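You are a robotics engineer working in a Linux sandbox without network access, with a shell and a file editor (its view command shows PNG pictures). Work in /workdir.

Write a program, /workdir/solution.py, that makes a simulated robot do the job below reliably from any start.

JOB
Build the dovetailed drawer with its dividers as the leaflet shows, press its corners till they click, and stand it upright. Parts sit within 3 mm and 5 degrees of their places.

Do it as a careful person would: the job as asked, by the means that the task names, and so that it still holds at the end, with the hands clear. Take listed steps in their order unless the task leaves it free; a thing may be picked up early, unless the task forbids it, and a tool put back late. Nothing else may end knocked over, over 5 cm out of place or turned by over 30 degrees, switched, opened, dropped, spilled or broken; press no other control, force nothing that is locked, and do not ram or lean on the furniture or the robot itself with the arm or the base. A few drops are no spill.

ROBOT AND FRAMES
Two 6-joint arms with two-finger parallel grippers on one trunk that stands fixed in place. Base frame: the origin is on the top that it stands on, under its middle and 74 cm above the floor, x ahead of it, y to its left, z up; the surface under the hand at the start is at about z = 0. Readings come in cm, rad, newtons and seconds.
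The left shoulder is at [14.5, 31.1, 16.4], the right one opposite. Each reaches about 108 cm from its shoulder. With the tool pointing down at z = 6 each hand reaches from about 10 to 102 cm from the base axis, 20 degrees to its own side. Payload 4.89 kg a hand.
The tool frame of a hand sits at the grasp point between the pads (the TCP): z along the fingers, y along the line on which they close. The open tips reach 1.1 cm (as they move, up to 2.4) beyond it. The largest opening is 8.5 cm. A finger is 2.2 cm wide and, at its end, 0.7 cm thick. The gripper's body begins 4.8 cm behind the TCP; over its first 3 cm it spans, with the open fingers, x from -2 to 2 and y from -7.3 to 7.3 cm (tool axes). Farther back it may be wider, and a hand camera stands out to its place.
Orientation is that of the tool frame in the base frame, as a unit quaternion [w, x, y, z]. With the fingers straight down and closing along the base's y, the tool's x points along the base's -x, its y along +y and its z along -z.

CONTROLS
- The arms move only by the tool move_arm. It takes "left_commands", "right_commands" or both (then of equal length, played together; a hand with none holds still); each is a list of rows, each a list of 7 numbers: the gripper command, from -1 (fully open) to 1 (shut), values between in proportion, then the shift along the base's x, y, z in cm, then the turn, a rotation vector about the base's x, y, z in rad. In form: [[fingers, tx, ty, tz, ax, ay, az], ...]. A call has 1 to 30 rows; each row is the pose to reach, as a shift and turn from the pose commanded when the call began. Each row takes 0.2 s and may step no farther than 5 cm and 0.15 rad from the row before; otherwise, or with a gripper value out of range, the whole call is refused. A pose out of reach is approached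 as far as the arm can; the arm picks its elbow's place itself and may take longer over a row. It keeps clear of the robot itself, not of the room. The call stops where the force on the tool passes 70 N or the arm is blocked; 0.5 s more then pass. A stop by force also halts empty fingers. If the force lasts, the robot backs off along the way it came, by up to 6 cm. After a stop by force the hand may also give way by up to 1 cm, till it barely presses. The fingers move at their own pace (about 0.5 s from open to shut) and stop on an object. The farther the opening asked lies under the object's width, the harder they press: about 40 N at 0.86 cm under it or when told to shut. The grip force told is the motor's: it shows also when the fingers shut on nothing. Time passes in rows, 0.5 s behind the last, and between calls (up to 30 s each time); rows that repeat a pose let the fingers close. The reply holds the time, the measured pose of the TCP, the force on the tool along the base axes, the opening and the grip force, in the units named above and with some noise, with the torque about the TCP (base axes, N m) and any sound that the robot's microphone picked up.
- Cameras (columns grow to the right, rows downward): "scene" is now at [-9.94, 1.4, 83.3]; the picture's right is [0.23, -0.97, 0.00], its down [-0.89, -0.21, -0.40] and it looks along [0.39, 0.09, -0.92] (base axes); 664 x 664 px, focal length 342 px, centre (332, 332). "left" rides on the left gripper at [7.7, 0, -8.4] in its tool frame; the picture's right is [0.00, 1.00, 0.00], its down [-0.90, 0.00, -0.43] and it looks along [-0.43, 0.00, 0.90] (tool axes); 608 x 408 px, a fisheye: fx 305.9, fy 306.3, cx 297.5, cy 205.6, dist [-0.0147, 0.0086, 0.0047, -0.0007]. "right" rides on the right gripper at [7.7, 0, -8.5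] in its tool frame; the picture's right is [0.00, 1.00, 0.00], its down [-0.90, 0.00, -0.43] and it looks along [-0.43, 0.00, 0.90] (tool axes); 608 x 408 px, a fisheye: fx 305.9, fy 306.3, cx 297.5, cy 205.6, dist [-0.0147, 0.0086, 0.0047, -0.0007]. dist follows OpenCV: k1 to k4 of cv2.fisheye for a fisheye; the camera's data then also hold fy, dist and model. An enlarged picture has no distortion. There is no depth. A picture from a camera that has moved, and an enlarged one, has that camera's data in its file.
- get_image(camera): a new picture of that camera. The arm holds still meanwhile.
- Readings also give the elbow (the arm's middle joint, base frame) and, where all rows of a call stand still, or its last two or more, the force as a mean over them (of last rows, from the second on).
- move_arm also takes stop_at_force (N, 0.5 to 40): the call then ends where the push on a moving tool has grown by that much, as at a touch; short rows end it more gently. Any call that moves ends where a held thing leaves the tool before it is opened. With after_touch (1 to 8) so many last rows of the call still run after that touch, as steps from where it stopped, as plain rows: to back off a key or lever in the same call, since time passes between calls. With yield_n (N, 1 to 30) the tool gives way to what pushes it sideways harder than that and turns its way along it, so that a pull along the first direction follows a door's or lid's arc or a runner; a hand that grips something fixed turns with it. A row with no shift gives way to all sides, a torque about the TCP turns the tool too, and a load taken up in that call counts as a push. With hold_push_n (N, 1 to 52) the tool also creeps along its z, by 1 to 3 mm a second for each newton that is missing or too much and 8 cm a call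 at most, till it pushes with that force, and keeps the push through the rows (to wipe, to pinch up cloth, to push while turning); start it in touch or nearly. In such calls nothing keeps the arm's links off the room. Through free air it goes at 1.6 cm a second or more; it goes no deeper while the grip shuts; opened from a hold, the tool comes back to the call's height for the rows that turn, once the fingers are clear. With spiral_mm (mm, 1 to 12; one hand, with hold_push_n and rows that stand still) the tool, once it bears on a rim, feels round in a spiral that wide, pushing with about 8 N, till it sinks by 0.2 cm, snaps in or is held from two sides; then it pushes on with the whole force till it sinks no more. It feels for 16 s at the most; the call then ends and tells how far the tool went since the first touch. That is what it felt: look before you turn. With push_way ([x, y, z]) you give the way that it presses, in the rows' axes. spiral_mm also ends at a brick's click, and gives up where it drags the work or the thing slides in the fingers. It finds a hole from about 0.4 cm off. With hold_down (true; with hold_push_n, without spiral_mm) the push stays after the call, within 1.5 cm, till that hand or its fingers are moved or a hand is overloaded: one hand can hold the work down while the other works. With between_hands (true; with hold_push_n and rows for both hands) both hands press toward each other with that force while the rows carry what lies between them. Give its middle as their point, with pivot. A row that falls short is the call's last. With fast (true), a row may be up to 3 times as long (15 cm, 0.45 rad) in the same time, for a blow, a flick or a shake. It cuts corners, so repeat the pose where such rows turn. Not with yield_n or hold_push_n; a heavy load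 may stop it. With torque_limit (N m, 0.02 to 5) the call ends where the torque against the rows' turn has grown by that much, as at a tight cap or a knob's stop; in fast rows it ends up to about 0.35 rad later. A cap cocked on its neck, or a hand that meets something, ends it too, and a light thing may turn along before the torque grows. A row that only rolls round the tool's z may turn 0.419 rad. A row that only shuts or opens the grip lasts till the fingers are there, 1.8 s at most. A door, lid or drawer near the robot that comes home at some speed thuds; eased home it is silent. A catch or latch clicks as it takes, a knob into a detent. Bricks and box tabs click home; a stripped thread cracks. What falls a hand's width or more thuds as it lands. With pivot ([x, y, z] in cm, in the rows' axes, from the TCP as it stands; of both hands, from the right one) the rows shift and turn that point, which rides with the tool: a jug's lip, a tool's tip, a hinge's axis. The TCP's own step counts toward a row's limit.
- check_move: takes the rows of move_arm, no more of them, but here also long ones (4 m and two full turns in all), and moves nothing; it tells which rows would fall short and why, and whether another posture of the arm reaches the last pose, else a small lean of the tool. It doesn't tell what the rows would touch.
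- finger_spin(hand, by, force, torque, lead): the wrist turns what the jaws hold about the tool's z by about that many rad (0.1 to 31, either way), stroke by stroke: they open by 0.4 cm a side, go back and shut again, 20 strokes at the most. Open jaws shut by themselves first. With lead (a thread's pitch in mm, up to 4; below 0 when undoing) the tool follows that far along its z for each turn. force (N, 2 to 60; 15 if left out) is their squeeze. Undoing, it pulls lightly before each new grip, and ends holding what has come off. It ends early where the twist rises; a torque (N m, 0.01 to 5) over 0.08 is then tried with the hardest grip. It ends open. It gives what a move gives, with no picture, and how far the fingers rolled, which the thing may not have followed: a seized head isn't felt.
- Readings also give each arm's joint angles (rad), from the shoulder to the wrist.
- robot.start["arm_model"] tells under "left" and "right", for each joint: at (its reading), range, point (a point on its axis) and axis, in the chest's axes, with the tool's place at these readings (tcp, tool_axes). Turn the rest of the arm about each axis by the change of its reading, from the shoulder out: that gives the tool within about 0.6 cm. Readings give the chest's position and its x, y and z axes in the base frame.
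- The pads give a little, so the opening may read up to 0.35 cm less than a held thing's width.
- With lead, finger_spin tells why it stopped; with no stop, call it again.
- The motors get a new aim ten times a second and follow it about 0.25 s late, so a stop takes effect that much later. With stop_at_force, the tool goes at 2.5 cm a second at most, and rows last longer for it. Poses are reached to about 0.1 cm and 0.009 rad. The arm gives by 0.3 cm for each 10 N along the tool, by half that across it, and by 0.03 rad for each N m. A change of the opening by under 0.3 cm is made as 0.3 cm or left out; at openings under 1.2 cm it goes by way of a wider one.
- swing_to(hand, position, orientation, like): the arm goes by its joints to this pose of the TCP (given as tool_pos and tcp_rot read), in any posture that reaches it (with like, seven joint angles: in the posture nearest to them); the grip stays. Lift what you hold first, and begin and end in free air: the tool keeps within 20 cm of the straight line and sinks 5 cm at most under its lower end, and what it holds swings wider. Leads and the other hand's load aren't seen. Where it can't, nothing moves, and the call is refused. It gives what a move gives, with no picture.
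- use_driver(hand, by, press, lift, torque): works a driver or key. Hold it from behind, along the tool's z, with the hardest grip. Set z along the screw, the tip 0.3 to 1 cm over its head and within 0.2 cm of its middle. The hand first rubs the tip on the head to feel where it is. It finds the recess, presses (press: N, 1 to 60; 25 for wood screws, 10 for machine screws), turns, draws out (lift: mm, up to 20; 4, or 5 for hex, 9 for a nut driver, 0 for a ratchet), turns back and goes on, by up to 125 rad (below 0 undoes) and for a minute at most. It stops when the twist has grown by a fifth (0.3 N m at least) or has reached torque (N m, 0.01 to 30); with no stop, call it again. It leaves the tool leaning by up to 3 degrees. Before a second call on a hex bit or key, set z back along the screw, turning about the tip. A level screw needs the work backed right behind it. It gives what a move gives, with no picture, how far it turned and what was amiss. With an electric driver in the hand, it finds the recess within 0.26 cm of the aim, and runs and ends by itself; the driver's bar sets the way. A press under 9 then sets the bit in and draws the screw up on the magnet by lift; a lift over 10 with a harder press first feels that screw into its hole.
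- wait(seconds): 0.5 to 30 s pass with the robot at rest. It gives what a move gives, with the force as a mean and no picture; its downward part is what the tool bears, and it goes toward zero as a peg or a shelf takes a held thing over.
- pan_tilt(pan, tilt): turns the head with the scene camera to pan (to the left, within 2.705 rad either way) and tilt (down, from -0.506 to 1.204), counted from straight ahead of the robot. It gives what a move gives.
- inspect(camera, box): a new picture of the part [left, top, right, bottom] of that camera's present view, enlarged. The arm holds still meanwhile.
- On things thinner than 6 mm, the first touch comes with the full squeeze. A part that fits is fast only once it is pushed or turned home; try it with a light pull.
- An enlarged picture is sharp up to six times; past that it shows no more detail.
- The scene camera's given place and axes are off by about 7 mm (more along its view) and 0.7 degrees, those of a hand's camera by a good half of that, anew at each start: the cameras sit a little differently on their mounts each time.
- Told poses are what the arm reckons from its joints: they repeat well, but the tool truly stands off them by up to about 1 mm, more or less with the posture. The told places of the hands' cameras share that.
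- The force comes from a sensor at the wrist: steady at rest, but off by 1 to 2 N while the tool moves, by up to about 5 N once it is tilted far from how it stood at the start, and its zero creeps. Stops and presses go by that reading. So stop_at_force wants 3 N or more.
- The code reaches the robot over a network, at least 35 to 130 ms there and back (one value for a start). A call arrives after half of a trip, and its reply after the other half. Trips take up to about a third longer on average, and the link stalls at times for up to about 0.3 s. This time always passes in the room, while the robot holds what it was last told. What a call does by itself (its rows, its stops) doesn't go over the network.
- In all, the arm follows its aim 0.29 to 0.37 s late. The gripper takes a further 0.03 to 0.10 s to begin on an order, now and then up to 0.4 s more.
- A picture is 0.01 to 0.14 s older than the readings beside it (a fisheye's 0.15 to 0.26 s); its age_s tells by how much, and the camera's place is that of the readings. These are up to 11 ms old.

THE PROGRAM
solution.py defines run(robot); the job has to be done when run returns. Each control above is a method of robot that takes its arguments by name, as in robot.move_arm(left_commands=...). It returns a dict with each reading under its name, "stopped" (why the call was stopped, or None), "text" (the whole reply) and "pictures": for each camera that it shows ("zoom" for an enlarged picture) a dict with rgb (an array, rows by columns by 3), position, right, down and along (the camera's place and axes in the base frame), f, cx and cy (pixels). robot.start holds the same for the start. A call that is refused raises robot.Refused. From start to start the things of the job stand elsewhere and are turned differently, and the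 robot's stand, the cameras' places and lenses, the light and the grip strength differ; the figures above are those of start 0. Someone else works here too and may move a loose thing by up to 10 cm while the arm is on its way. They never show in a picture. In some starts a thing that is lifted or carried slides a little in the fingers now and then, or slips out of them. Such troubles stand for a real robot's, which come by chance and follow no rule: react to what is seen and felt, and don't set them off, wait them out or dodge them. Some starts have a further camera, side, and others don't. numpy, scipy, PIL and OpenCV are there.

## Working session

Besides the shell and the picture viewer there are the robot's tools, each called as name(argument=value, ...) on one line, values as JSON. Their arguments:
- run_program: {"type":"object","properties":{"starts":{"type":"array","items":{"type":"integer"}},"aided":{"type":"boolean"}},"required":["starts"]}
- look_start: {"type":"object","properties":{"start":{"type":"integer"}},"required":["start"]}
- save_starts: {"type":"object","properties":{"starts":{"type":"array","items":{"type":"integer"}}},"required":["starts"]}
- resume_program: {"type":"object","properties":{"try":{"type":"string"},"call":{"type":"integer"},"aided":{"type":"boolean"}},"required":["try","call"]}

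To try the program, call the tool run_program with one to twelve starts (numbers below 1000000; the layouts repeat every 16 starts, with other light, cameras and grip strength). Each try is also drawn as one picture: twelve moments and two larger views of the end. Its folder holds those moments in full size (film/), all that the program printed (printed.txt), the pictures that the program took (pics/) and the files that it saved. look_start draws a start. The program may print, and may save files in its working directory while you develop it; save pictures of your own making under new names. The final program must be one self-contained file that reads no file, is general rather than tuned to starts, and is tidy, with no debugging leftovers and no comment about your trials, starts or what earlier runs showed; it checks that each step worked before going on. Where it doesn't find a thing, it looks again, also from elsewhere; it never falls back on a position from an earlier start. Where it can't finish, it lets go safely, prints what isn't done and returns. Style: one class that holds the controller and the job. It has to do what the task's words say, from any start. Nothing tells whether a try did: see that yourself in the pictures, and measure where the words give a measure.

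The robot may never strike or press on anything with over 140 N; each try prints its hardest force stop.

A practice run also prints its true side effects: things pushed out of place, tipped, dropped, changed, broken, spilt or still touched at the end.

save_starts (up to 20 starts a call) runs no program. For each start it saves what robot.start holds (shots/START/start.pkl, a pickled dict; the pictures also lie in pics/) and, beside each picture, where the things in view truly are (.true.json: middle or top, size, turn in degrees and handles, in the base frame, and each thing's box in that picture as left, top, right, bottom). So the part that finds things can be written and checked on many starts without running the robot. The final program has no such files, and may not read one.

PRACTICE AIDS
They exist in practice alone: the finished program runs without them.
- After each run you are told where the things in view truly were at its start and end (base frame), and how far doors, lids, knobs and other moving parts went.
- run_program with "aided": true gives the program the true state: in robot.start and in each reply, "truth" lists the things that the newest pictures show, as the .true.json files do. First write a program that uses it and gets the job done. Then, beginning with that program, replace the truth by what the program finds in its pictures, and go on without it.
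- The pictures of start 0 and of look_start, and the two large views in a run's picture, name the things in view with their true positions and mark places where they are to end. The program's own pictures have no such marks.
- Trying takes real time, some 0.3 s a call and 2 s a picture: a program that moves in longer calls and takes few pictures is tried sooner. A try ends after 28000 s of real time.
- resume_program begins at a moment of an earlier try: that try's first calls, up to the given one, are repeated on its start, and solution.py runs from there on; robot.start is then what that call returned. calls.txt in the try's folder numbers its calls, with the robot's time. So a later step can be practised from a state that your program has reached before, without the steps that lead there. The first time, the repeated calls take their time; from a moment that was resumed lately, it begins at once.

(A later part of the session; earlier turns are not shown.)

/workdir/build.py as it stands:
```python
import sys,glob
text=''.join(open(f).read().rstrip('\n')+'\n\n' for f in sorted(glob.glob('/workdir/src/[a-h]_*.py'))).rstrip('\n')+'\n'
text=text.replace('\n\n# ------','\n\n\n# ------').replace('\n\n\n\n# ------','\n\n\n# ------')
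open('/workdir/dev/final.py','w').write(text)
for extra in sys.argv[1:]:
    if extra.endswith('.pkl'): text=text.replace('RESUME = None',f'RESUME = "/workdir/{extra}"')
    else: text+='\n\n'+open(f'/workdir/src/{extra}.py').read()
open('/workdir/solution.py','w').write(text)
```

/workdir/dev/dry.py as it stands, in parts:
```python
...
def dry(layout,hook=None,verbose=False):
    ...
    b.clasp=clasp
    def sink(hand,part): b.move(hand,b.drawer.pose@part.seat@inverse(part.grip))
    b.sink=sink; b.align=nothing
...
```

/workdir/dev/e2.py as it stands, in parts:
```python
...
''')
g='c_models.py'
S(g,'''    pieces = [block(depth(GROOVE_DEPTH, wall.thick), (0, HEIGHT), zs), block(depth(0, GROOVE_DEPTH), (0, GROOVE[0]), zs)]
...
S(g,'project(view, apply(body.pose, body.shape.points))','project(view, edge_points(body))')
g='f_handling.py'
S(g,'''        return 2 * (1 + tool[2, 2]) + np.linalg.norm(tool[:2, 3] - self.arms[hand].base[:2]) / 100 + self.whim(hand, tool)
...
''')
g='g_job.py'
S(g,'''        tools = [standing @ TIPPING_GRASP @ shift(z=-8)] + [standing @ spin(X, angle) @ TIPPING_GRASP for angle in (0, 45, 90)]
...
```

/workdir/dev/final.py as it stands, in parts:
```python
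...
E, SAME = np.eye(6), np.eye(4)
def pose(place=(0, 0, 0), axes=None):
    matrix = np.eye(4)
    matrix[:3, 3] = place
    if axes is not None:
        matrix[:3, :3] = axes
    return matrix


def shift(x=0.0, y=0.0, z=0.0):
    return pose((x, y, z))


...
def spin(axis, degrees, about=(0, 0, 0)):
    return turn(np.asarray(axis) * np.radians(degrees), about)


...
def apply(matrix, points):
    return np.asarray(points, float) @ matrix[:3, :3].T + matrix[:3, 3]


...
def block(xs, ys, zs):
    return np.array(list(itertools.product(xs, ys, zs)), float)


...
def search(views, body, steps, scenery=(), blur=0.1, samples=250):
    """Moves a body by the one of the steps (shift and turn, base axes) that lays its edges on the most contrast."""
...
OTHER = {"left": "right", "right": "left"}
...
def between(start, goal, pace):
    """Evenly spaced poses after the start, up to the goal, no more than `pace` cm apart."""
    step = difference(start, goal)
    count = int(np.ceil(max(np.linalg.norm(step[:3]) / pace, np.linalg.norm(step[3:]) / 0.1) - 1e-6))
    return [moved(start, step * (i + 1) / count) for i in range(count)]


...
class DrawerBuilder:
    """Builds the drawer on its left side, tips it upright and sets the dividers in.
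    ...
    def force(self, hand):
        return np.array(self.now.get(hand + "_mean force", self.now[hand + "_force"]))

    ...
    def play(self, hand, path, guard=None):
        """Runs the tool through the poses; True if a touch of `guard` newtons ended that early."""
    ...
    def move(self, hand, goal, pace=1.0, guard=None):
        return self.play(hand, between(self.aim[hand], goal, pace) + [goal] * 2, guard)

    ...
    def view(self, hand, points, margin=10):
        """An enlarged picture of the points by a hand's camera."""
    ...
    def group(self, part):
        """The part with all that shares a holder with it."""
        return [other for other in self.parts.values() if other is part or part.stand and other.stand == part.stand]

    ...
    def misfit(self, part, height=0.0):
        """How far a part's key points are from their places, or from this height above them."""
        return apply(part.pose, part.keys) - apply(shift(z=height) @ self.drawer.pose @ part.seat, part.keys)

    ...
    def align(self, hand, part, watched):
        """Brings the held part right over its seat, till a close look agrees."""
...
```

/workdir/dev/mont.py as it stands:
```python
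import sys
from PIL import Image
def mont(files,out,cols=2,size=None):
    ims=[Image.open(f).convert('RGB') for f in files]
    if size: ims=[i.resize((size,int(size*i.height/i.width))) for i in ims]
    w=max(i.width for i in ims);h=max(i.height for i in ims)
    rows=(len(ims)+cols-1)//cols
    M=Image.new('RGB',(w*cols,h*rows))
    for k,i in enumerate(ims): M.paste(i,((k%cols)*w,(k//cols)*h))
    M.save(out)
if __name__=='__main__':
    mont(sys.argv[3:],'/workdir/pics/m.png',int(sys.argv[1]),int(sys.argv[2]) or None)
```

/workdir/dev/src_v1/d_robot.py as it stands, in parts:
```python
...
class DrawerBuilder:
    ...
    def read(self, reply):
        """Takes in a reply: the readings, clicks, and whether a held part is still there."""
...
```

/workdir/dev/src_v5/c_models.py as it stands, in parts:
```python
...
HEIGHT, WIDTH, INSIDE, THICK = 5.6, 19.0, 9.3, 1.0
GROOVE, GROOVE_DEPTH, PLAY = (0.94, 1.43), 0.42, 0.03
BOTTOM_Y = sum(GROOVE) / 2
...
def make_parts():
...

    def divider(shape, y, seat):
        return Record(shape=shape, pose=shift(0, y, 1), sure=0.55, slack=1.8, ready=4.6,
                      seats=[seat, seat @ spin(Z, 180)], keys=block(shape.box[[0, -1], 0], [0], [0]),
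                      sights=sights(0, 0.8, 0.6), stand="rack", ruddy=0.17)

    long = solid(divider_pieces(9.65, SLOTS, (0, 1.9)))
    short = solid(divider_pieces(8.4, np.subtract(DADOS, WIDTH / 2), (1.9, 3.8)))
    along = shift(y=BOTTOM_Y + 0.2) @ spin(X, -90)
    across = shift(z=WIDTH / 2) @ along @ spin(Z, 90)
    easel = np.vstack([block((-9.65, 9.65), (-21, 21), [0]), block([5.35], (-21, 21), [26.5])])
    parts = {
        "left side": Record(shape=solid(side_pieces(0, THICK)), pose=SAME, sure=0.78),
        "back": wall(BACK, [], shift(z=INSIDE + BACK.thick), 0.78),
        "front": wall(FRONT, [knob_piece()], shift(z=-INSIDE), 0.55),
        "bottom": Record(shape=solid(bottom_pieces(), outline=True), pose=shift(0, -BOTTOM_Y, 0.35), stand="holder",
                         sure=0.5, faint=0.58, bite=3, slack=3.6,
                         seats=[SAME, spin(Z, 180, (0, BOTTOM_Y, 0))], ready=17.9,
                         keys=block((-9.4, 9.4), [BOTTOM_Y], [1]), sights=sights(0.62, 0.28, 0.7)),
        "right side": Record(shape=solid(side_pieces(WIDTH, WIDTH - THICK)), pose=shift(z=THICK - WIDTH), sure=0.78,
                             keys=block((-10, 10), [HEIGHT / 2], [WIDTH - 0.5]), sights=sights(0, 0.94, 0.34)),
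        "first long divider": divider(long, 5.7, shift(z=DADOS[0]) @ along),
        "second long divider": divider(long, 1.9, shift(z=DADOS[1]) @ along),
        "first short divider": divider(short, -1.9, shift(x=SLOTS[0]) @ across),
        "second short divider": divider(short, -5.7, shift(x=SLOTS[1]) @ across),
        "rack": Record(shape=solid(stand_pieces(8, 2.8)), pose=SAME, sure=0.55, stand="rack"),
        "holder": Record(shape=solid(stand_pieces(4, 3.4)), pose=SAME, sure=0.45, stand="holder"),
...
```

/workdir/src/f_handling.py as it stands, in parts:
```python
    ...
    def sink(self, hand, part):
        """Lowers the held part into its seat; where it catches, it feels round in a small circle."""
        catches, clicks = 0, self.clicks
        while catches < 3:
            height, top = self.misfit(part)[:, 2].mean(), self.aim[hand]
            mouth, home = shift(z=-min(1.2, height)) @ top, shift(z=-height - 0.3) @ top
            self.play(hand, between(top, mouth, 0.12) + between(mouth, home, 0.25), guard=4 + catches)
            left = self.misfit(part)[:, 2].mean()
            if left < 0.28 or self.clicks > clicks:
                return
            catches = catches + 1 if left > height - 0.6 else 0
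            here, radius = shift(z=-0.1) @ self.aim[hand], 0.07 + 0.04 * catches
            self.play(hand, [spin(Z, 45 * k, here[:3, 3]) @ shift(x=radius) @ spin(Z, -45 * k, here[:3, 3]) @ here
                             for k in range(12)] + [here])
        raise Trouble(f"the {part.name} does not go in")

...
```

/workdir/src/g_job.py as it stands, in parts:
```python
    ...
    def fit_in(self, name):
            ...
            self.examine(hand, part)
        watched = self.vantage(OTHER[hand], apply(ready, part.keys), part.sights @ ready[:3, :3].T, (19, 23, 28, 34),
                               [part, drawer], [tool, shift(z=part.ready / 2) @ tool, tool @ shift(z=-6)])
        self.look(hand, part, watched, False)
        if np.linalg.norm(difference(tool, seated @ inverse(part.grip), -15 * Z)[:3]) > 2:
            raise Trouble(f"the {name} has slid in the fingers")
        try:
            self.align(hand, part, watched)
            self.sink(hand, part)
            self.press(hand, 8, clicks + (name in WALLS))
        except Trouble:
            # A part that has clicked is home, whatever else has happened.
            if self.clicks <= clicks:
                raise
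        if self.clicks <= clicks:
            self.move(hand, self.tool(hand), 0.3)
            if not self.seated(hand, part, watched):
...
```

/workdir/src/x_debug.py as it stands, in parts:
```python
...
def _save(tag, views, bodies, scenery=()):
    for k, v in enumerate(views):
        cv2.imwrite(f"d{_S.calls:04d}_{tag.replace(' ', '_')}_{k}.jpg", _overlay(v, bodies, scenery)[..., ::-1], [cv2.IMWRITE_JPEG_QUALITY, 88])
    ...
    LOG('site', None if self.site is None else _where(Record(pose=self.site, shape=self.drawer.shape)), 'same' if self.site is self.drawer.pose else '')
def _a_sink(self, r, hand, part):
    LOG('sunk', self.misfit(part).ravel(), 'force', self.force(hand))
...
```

resume_program(try="061_start128", call=126)

```text
start 128: the program ran to its end; ended at 679 s after 196 calls; force stops 0; side effects: trinket bottom is still touched; picture: runs/063_start128/film.png
truly, at the start (base frame, cm): left drawer side middle [31.9, 9.3, 0.7], turned 156.0 degrees; drawer bottom middle [45.2, -27.3, 9.9], turned 101.0 degrees; long divider middle [21.2, -14.1, 2.9], turned 13.0 degrees; short divider middle [22.8, -21.5, 2.9], turned 13.0 degrees; long divider middle [22.0, -17.8, 2.9], turned 13.0 degrees; short divider middle [23.7, -25.2, 2.9], turned 13.0 degrees; drawer front middle [30.4, 31.5, 1.5], turned -86.0 degrees; drawer back middle [29.2, 40.9, 0.5], turned -84.0 degrees; right drawer side middle [25.7, 57.0, 0.5], turned 140.0 degrees; drawer leaflet middle [62.9, 20.1, 13.3], turned -76.0 degrees; carpenter pencil middle [70.0, 52.0, 0.4], turned 75.0 degrees; bottom holder middle [45.0, -27.3, 1.7], turned 11.0 degrees
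truly, at the end (base frame, cm): left drawer side middle [34.0, 17.0, 0.7], turned 10.0 degrees; drawer bottom middle [34.5, 15.4, 27.5], turned 10.0 degrees; long divider middle [21.2, -14.1, 2.9], turned 13.0 degrees; short divider middle [22.8, -21.5, 2.9], turned 13.0 degrees; long divider middle [22.0, -17.8, 2.9], turned 13.0 degrees; short divider middle [23.7, -25.2, 2.9], turned 13.0 degrees; drawer front middle [23.6, 15.2, 9.7], turned 10.0 degrees; drawer back middle [43.9, 18.7, 9.7], turned 10.0 degrees; right drawer side middle [25.7, 57.0, 0.5], turned 140.0 degrees; drawer leaflet middle [62.9, 20.1, 13.3], turned -76.0 degrees
0.15 0
   hit False [ 0.08  0.05 14.67  0.08  0.1  14.67] F [ 0.09 -0.33  0.31]
   moved [ 0.01 -0.    0.01 -0.    0.    0.  ] slid [-0.03  0.03  0.02  0.    0.   -0.  ]
0.3 0
   hit True [ 0.31  0.01 16.89  0.31  0.01 16.91] F [-0.31 -0.4   1.21]
   load [ 0.33 -0.   16.86  0.33  0.   16.92] F [-0.99 -0.38  2.91]
   moved [-0.01  0.01  0.01 -0.    0.    0.  ] slid [ 0.02 -0.03  0.02 -0.   -0.    0.  ]
0.45 0
   hit True [ 0.38  0.03 16.89  0.38  0.03 16.91] F [-0.16  0.19  1.26]
   load [ 0.4   0.03 16.85  0.4   0.03 16.9 ] F [-1.1   0.21  3.21]
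   moved [-0.    0.03  0.01 -0.    0.    0.  ] slid [ 0.02  0.    0.04 -0.    0.    0.  ]
-0.15 0
   hit False [-0.04  0.06 14.7  -0.04  0.03 14.8 ] F [-0.04 -0.65  0.87]
   moved [-0.01  0.    0.    0.    0.   -0.  ] slid [-0.01 -0.01  0.    0.   -0.   -0.  ]
-0.3 0
   hit True [-0.27  0.09 17.02 -0.27  0.02 17.03] F [ 0.15 -0.    0.4 ]
   load [-0.28  0.09 17.02 -0.28  0.03 16.99] F [0.47 0.18 2.09]
   moved [ 0.01 -0.01 -0.    0.    0.   -0.  ] slid [-0.1   0.02 -0.    0.    0.01 -0.  ]
-0.45 0
   hit True [-0.44  0.   16.92 -0.44 -0.11 16.89] F [0.33 0.31 0.62]
   load [-0.45 -0.01 16.92 -0.46 -0.12 16.85] F [1.02 0.18 2.43]
   moved [ 0.04 -0.    0.01 -0.    0.    0.  ] slid [-0.02 -0.05 -0.   -0.    0.    0.  ]
0.2 0.15
   hit True [ 0.19  0.21 16.83  0.19  0.16 16.87] F [-0.19 -0.03  1.35]
   load [ 0.2   0.24 16.8   0.2   0.19 16.89] F [-1.05 -0.11  2.94]
   moved [ 0.02 -0.02 -0.   -0.    0.   -0.  ] slid [-0.02 -0.02 -0.01  0.    0.    0.  ]
-0.2 0.15
   hit True [-0.19  0.32 16.97 -0.19  0.18 16.89] F [ 0.85 -0.15  1.32]
   load [-0.23  0.31 16.97 -0.23  0.17 16.89] F [ 1.49 -0.01  3.06]
   moved [ 0.    0.03 -0.01  0.    0.   -0.  ] slid [-0.01  0.06 -0.03  0.    0.    0.  ]
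0.2 -0.15
   hit True [ 0.24 -0.11 16.85  0.24 -0.09 16.9 ] F [-0.17 -0.    0.15]
   load [ 0.21 -0.11 16.75  0.21 -0.1  16.8 ] F [0.2  0.35 0.44]
   moved [-0.01  0.02  0.01  0.    0.    0.  ] slid [ 0.04 -0.   -0.02  0.   -0.    0.  ]
```

```bash
cd /workdir; cat > src/x_mouth.py <<'E'
def sink(self, hand, part):
    """Probe: where does the bottom drop in?"""
    for pace in (0.25, 0.12) * 5:
        D = self.drawer.pose[:3, :3]
        def show(tag): print('  ', tag, (self.misfit(part) @ D).ravel(), 'F', ((self.force(hand) - rest) @ D))
        t = self.aim[hand]; m = shift(z=-1.2) @ t
        rest = self.force(hand)
        hit = self.play(hand, between(t, m, 0.12) + between(m, shift(z=-3.4) @ t, pace), guard=4)
        show(f'pace {pace} hit {hit}')
        if hit:
            self.move(hand, shift(z=-0.12) @ self.aim[hand]); show('load')
            keys = apply(shift(z=17) @ self.drawer.pose @ part.seat, part.keys)
            _save('caught', [self.view(OTHER[hand], k + block(*[(-1.5, 1.5)] * 3), 5) for k in keys], [])
        self.move(hand, shift(z=2) @ t, 0.3)
        self.align(hand, part, True)
    raise KeyboardInterrupt
DrawerBuilder.sink = sink
_run = run
def run(robot):
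    try: _run(robot)
    except KeyboardInterrupt: pass
E
python3 build.py x_debug x_mouth runs/061_start128/state_0126.pkl
```

```text
(no output)
```

resume_program(try="061_start128", call=126)

```text
start 128: the program ran to its end; ended at 689 s after 168 calls; force stops 0; side effects: trinket bottom is still touched; picture: runs/064_start128/film.png
truly, at the start (base frame, cm): left drawer side middle [31.9, 9.3, 0.7], turned 156.0 degrees; drawer bottom middle [45.2, -27.3, 9.9], turned 101.0 degrees; long divider middle [21.2, -14.1, 2.9], turned 13.0 degrees; short divider middle [22.8, -21.5, 2.9], turned 13.0 degrees; long divider middle [22.0, -17.8, 2.9], turned 13.0 degrees; short divider middle [23.7, -25.2, 2.9], turned 13.0 degrees; drawer front middle [30.4, 31.5, 1.5], turned -86.0 degrees; drawer back middle [29.2, 40.9, 0.5], turned -84.0 degrees; right drawer side middle [25.7, 57.0, 0.5], turned 140.0 degrees; drawer leaflet middle [62.9, 20.1, 13.3], turned -76.0 degrees; carpenter pencil middle [70.0, 52.0, 0.4], turned 75.0 degrees; bottom holder middle [45.0, -27.3, 1.7], turned 11.0 degrees
truly, at the end (base frame, cm): left drawer side middle [34.0, 17.0, 0.7], turned 10.0 degrees; drawer bottom middle [34.5, 15.5, 27.7], turned -170.0 degrees; long divider middle [21.2, -14.1, 2.9], turned 13.0 degrees; short divider middle [22.8, -21.5, 2.9], turned 13.0 degrees; long divider middle [22.0, -17.8, 2.9], turned 13.0 degrees; short divider middle [23.7, -25.2, 2.9], turned 13.0 degrees; drawer front middle [23.6, 15.2, 9.7], turned 10.0 degrees; drawer back middle [43.9, 18.7, 9.7], turned 10.0 degrees; right drawer side middle [25.7, 57.0, 0.5], turned 140.0 degrees; drawer leaflet middle [62.9, 20.1, 13.3],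 turned -76.0 degrees
   pace 0.25 hit False [-0.07  0.01 14.49 -0.07  0.   14.51] F [ 0.06  0.23 -0.19]
   pace 0.12 hit True [-0.02  0.06 16.59 -0.02  0.04 16.59] F [ 0.17 -0.26  0.98]
   load [ 0.01  0.05 16.59  0.01  0.04 16.56] F [-0.62 -0.25  2.69]
   pace 0.25 hit True [-0.01  0.04 16.47 -0.01  0.08 16.5 ] F [0.2  0.34 0.45]
   load [-0.03  0.03 16.43 -0.03  0.07 16.46] F [-0.78  0.41  2.  ]
   pace 0.12 hit False [-0.09 -0.1  14.47 -0.09 -0.09 14.47] F [-0.22 -0.08 -0.07]
   pace 0.25 hit False [-0.    0.03 14.54 -0.    0.11 14.53] F [ 0.03 -0.09  0.01]
   pace 0.12 hit True [ 0.1   0.21 16.61  0.1   0.19 16.45] F [-0.72  0.08  1.04]
   load [ 0.07  0.18 16.59  0.07  0.16 16.43] F [-1.26  0.49  2.76]
   pace 0.25 hit False [ 0.02  0.08 14.49  0.02  0.07 14.51] F [-0.1  -0.23  0.24]
   pace 0.12 hit False [ 0.03  0.   14.49  0.03  0.02 14.47] F [-0.15  0.58 -0.18]
   pace 0.25 hit False [ 0.01  0.03 14.5   0.01 -0.01 14.53] F [0.02 0.14 0.01]
   pace 0.12 hit False [-0.02  0.06 14.53 -0.02  0.02 14.51] F [ 0.15 -0.08  0.28]
```

```bash
cd /workdir; ls runs/064_start128/*caught*; python3 dev/mont.py 2 600 $(ls runs/064_start128/*caught* | head -4)
```

```text
runs/064_start128/d0168_caught_0.jpg
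runs/064_start128/d0168_caught_1.jpg
runs/064_start128/d0182_caught_0.jpg
runs/064_start128/d0182_caught_1.jpg
runs/064_start128/d0226_caught_0.jpg
runs/064_start128/d0226_caught_1.jpg
```

View /workdir/pics/m.png

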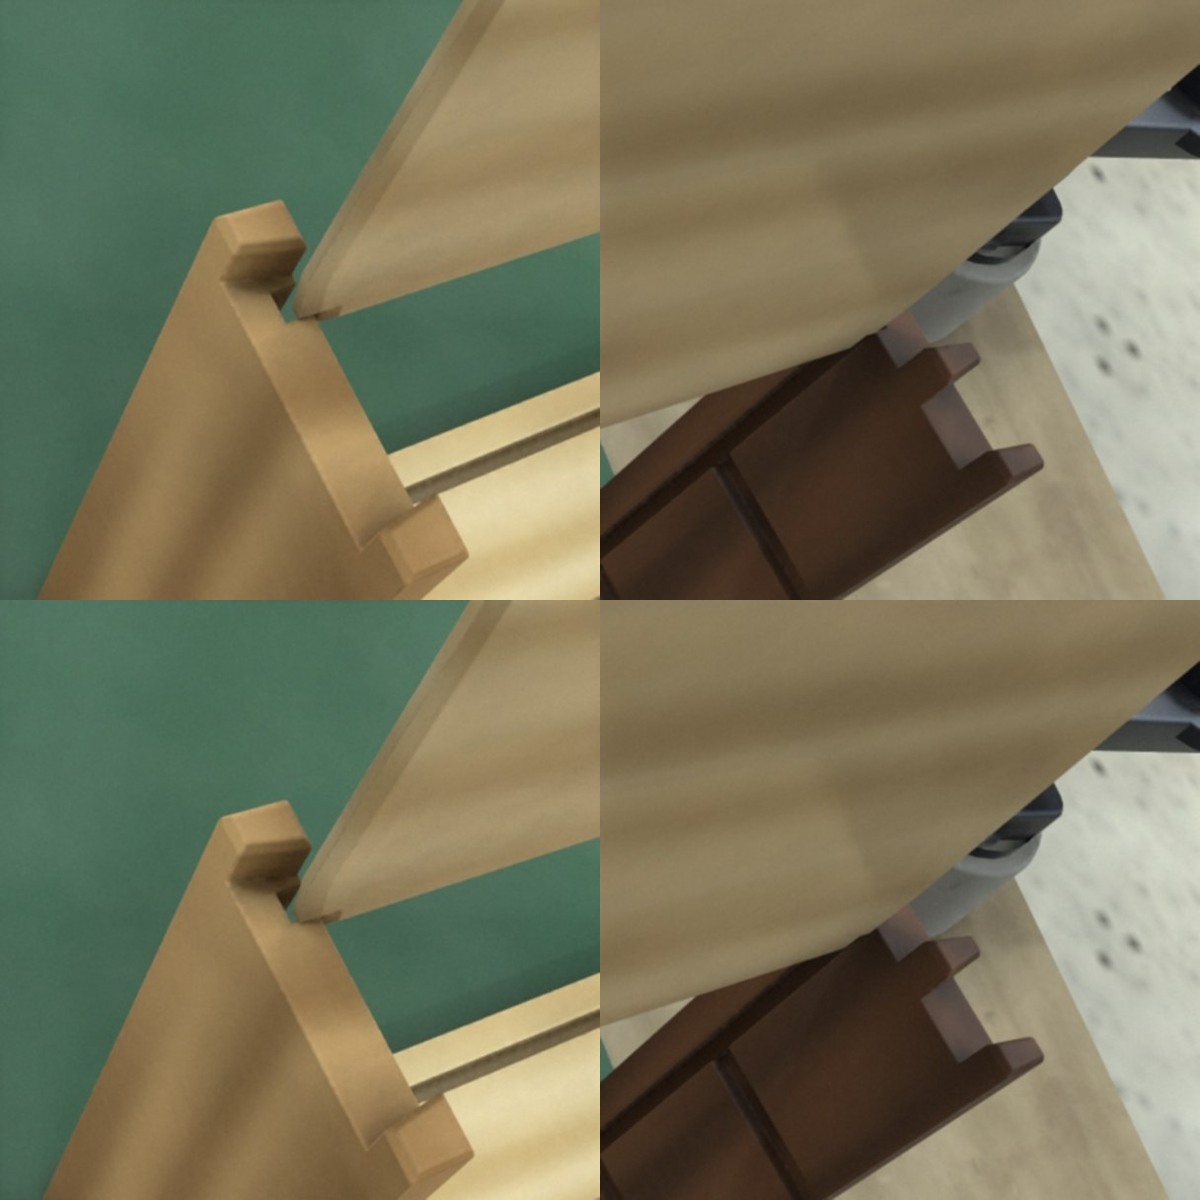

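```bash
cd /workdir; cat > dev/t42.py <<'E'
import glob,re,sys,numpy as np
np.set_printoptions(precision=3,suppress=True)
def nums(s): return np.array([float(x) for x in re.findall(r'-?\d+\.\d*',s)])
A={}
for f in sorted(sum((glob.glob(f'/workdir/runs/{r}*/log.txt') for r in sys.argv[1:]),[])):
    L=open(f).read().split('\n'); yaw=0; prev=''; sunk=None
    for l in L:
        m=re.search(r'spot \w+ (left side|drawer) .* x(-?[\d.]+) ',l)
        if m: yaw=float(m.group(2))
        m=re.search(r'site .* x(-?[\d.]+) ',l)
        if m: yaw=float(m.group(1))
        c,s=np.cos(np.radians(yaw)),np.sin(np.radians(yaw)); R=np.array([[c,-s,0],[s,c,0],[0,0,1]])
        m=re.search(r'fetched (.*) by (\w+)',l)
        if m: name,hand=m.groups()
        if 'sunk' in l: sunk=nums(l.split('sunk')[1].split('force')[0]).reshape(2,3)@R
        m=re.search(r'look bottom close False.*misfit(.*)',l)
        if m and 'pressed' in prev:
            v=nums(m.group(1)).reshape(2,3)@R
            if abs(v).max()<0.4: A.setdefault(hand,[]).append(np.r_[sunk[:,1],v[:,1],sunk[:,0].mean(),v[:,0].mean()])
        if 'gauge' not in l and 'reply' not in l: prev=l
for h,a in A.items():
    a=np.array(a); print(h,len(a),'sunk y, seen y, sunk x, seen x',np.median(a,0),a.std(0))
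E
python3 dev/t42.py 047 051 052 055; python3 dev/t42.py 059 060 061
```

```text
right 27 sunk y, seen y, sunk x, seen x [ 0.036  0.026 -0.011 -0.015  0.016 -0.069] [0.048 0.055 0.052 0.062 0.045 0.113]
left 3 sunk y, seen y, sunk x, seen x [-0.034 -0.005  0.027  0.077  0.04   0.04 ] [0.034 0.016 0.099 0.124 0.032 0.147]
right 18 sunk y, seen y, sunk x, seen x [ 0.046  0.03  -0.013 -0.012  0.032 -0.018] [0.042 0.037 0.056 0.042 0.03  0.106]
left 2 sunk y, seen y, sunk x, seen x [-0.02  -0.016 -0.042 -0.06   0.015 -0.037] [0.03  0.034 0.114 0.095 0.051 0.106]
```

```bash
cd /workdir; cp -r src dev/src_v6; cat dev/ed.py; python3 - <<'E'
import sys; sys.path.insert(0,'dev')
from ed import *
import os; os.chdir('/workdir')
def rep(f,a,b):
    s=open('src/'+f).read(); assert s.count(a)==1,(f,a,s.count(a)); open('src/'+f,'w').write(s.replace(a,b))
rep('f_handling.py','''    def sink(self, hand, part):
        """Lowers the held part into its seat; where it catches, it feels round in a small circle."""
        catches, clicks = 0, self.clicks
''','''    def sink(self, hand, part, watched):
        """Lowers the held part into its seat.  Where it catches, it feels round in a small circle; but near the top
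        of the frame, which would only rock along, it is lined up anew."""
        catches, clicks, lowest = 0, self.clicks, part.ready
''')
rep('f_handling.py','''            catches = catches + 1 if left > height - 0.6 else 0
''','''            catches, lowest = (catches + 1, lowest) if left > lowest - 0.6 else (0, left)
            if left > WIDTH - 4:
                self.align(hand, part, watched)
                continue
''')
rep('g_job.py','self.sink(hand, part)','self.sink(hand, part, watched)')
rep('c_models.py','''                         seats=[SAME, spin(Z, 180, (0, BOTTOM_Y, 0))], ready=17.9,
''','''                         seats=[resting, resting @ spin(Z, 180, (0, BOTTOM_Y, 0))], ready=17.9,
''')
rep('c_models.py','''    along = shift(y=BOTTOM_Y + 0.2) @ spin(X, -90)
''','''    resting = shift(y=GROOVE[0] + 0.2 - BOTTOM_Y)
    along = shift(y=BOTTOM_Y + 0.2) @ spin(X, -90)
''')
rep('x_debug.py','def _a_sink(self, r, hand, part):','def _a_sink(self, r, hand, part, *a):')
rep('x_mouth.py','def sink(self, hand, part):','''def sink(self, hand, part, watched):
    part.seat = shift(y=-0.045) @ part.seat; self.align(hand, part, True)''')
rep('x_mouth.py','(0.25, 0.12) * 5','(0.25,) * 12')
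s=open('dev/dry.py').read().replace('def sink(hand,part):','def sink(hand,part,watched):'); open('dev/dry.py','w').write(s)
E
python3 build.py x_debug x_mouth runs/061_start128/state_0126.pkl
```

```text
def sub(f,a,b,n=1):
    f='/workdir/src/'+f
    s=open(f).read(); assert s.count(a)>=1,(f,a); open(f,'w').write(s.replace(a,b) if n==0 else s.replace(a,b,n))
def swap(f,start,end,new):
    f='/workdir/src/'+f
    s=open(f).read(); i=s.index(start); j=s.index(end,i+1) if end else len(s); open(f,'w').write(s[:i]+new+s[j:])
```

resume_program(try="061_start128", call=126)

```text
start 128: the program ran to its end; ended at 862 s after 241 calls; force stops 0; side effects: trinket bottom is still touched; picture: runs/065_start128/film.png
truly, at the start (base frame, cm): left drawer side middle [31.9, 9.3, 0.7], turned 156.0 degrees; drawer bottom middle [45.2, -27.3, 9.9], turned 101.0 degrees; long divider middle [21.2, -14.1, 2.9], turned 13.0 degrees; short divider middle [22.8, -21.5, 2.9], turned 13.0 degrees; long divider middle [22.0, -17.8, 2.9], turned 13.0 degrees; short divider middle [23.7, -25.2, 2.9], turned 13.0 degrees; drawer front middle [30.4, 31.5, 1.5], turned -86.0 degrees; drawer back middle [29.2, 40.9, 0.5], turned -84.0 degrees; right drawer side middle [25.7, 57.0, 0.5], turned 140.0 degrees; drawer leaflet middle [62.9, 20.1, 13.3], turned -76.0 degrees; carpenter pencil middle [70.0, 52.0, 0.4], turned 75.0 degrees; bottom holder middle [45.0, -27.3, 1.7], turned 11.0 degrees
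truly, at the end (base frame, cm): left drawer side middle [34.0, 17.1, 0.7], turned 10.0 degrees; drawer bottom middle [34.4, 15.5, 27.6], turned -170.0 degrees; long divider middle [21.2, -14.1, 2.9], turned 13.0 degrees; short divider middle [22.8, -21.5, 2.9], turned 13.0 degrees; long divider middle [22.0, -17.8, 2.9], turned 13.0 degrees; short divider middle [23.7, -25.2, 2.9], turned 13.0 degrees; drawer front middle [23.6, 15.3, 9.7], turned 10.0 degrees; drawer back middle [43.9, 18.8, 9.7], turned 10.0 degrees; right drawer side middle [25.7, 57.0, 0.5], turned 140.0 degrees; drawer leaflet middle [62.9, 20.1, 13.3], turned -76.0 degrees
   pace 0.25 hit False [ 0.05  0.14 14.48  0.05  0.04 14.48] F [-0.42  0.08 -0.3 ]
   pace 0.25 hit False [-0.04  0.07 14.48 -0.04  0.06 14.5 ] F [ 0.01 -0.34  0.19]
   pace 0.25 hit False [-0.02  0.06 14.55 -0.02  0.07 14.53] F [-0.35 -0.05  0.3 ]
   pace 0.25 hit False [-0.08  0.13 14.51 -0.08  0.05 14.62] F [ 0.16 -0.44  0.32]
   pace 0.25 hit False [-0.01  0.07 14.49 -0.01  0.01 14.52] F [ 0.01 -0.33  0.13]
   pace 0.25 hit False [ 0.06  0.   14.54  0.06  0.05 14.54] F [-0.13  0.23  0.46]
   pace 0.25 hit False [ 0.02  0.08 14.49  0.02  0.1  14.51] F [-0.16 -0.76  0.22]
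   pace 0.25 hit True [-0.02  0.15 16.56 -0.01  0.11 16.57] F [0.28 0.08 0.54]
   load [-0.05  0.14 16.55 -0.05  0.11 16.56] F [-0.9  -0.05  2.95]
   pace 0.25 hit False [-0.01  0.07 14.49 -0.01  0.08 14.49] F [ 0.28 -0.3   0.7 ]
   pace 0.25 hit False [ 0.07  0.04 14.57  0.07  0.04 14.51] F [-0.49 -0.29  0.13]
   pace 0.25 hit False [-0.1   0.09 14.45 -0.1   0.03 14.52] F [ 0.54 -0.47  0.21]
   pace 0.25 hit False [-0.04  0.06 14.5  -0.04  0.05 14.5 ] F [-0.3   0.08 -0.25]
```

```bash
cd /workdir; python3 build.py x_debug; grep -n "^RESUME" solution.py; cd dev; python3 dry.py 3 9
```

```text
2119:RESUME = None
3 043_start67 True rows 1661 21s site (array([30.,  9.]), -10) back (5.6, 5.6, 'first long divider') []
9 043_start73 True rows 1645 26s site (array([30., 13.]), 0) back (5.6, 5.6, 'second short divider') []
```

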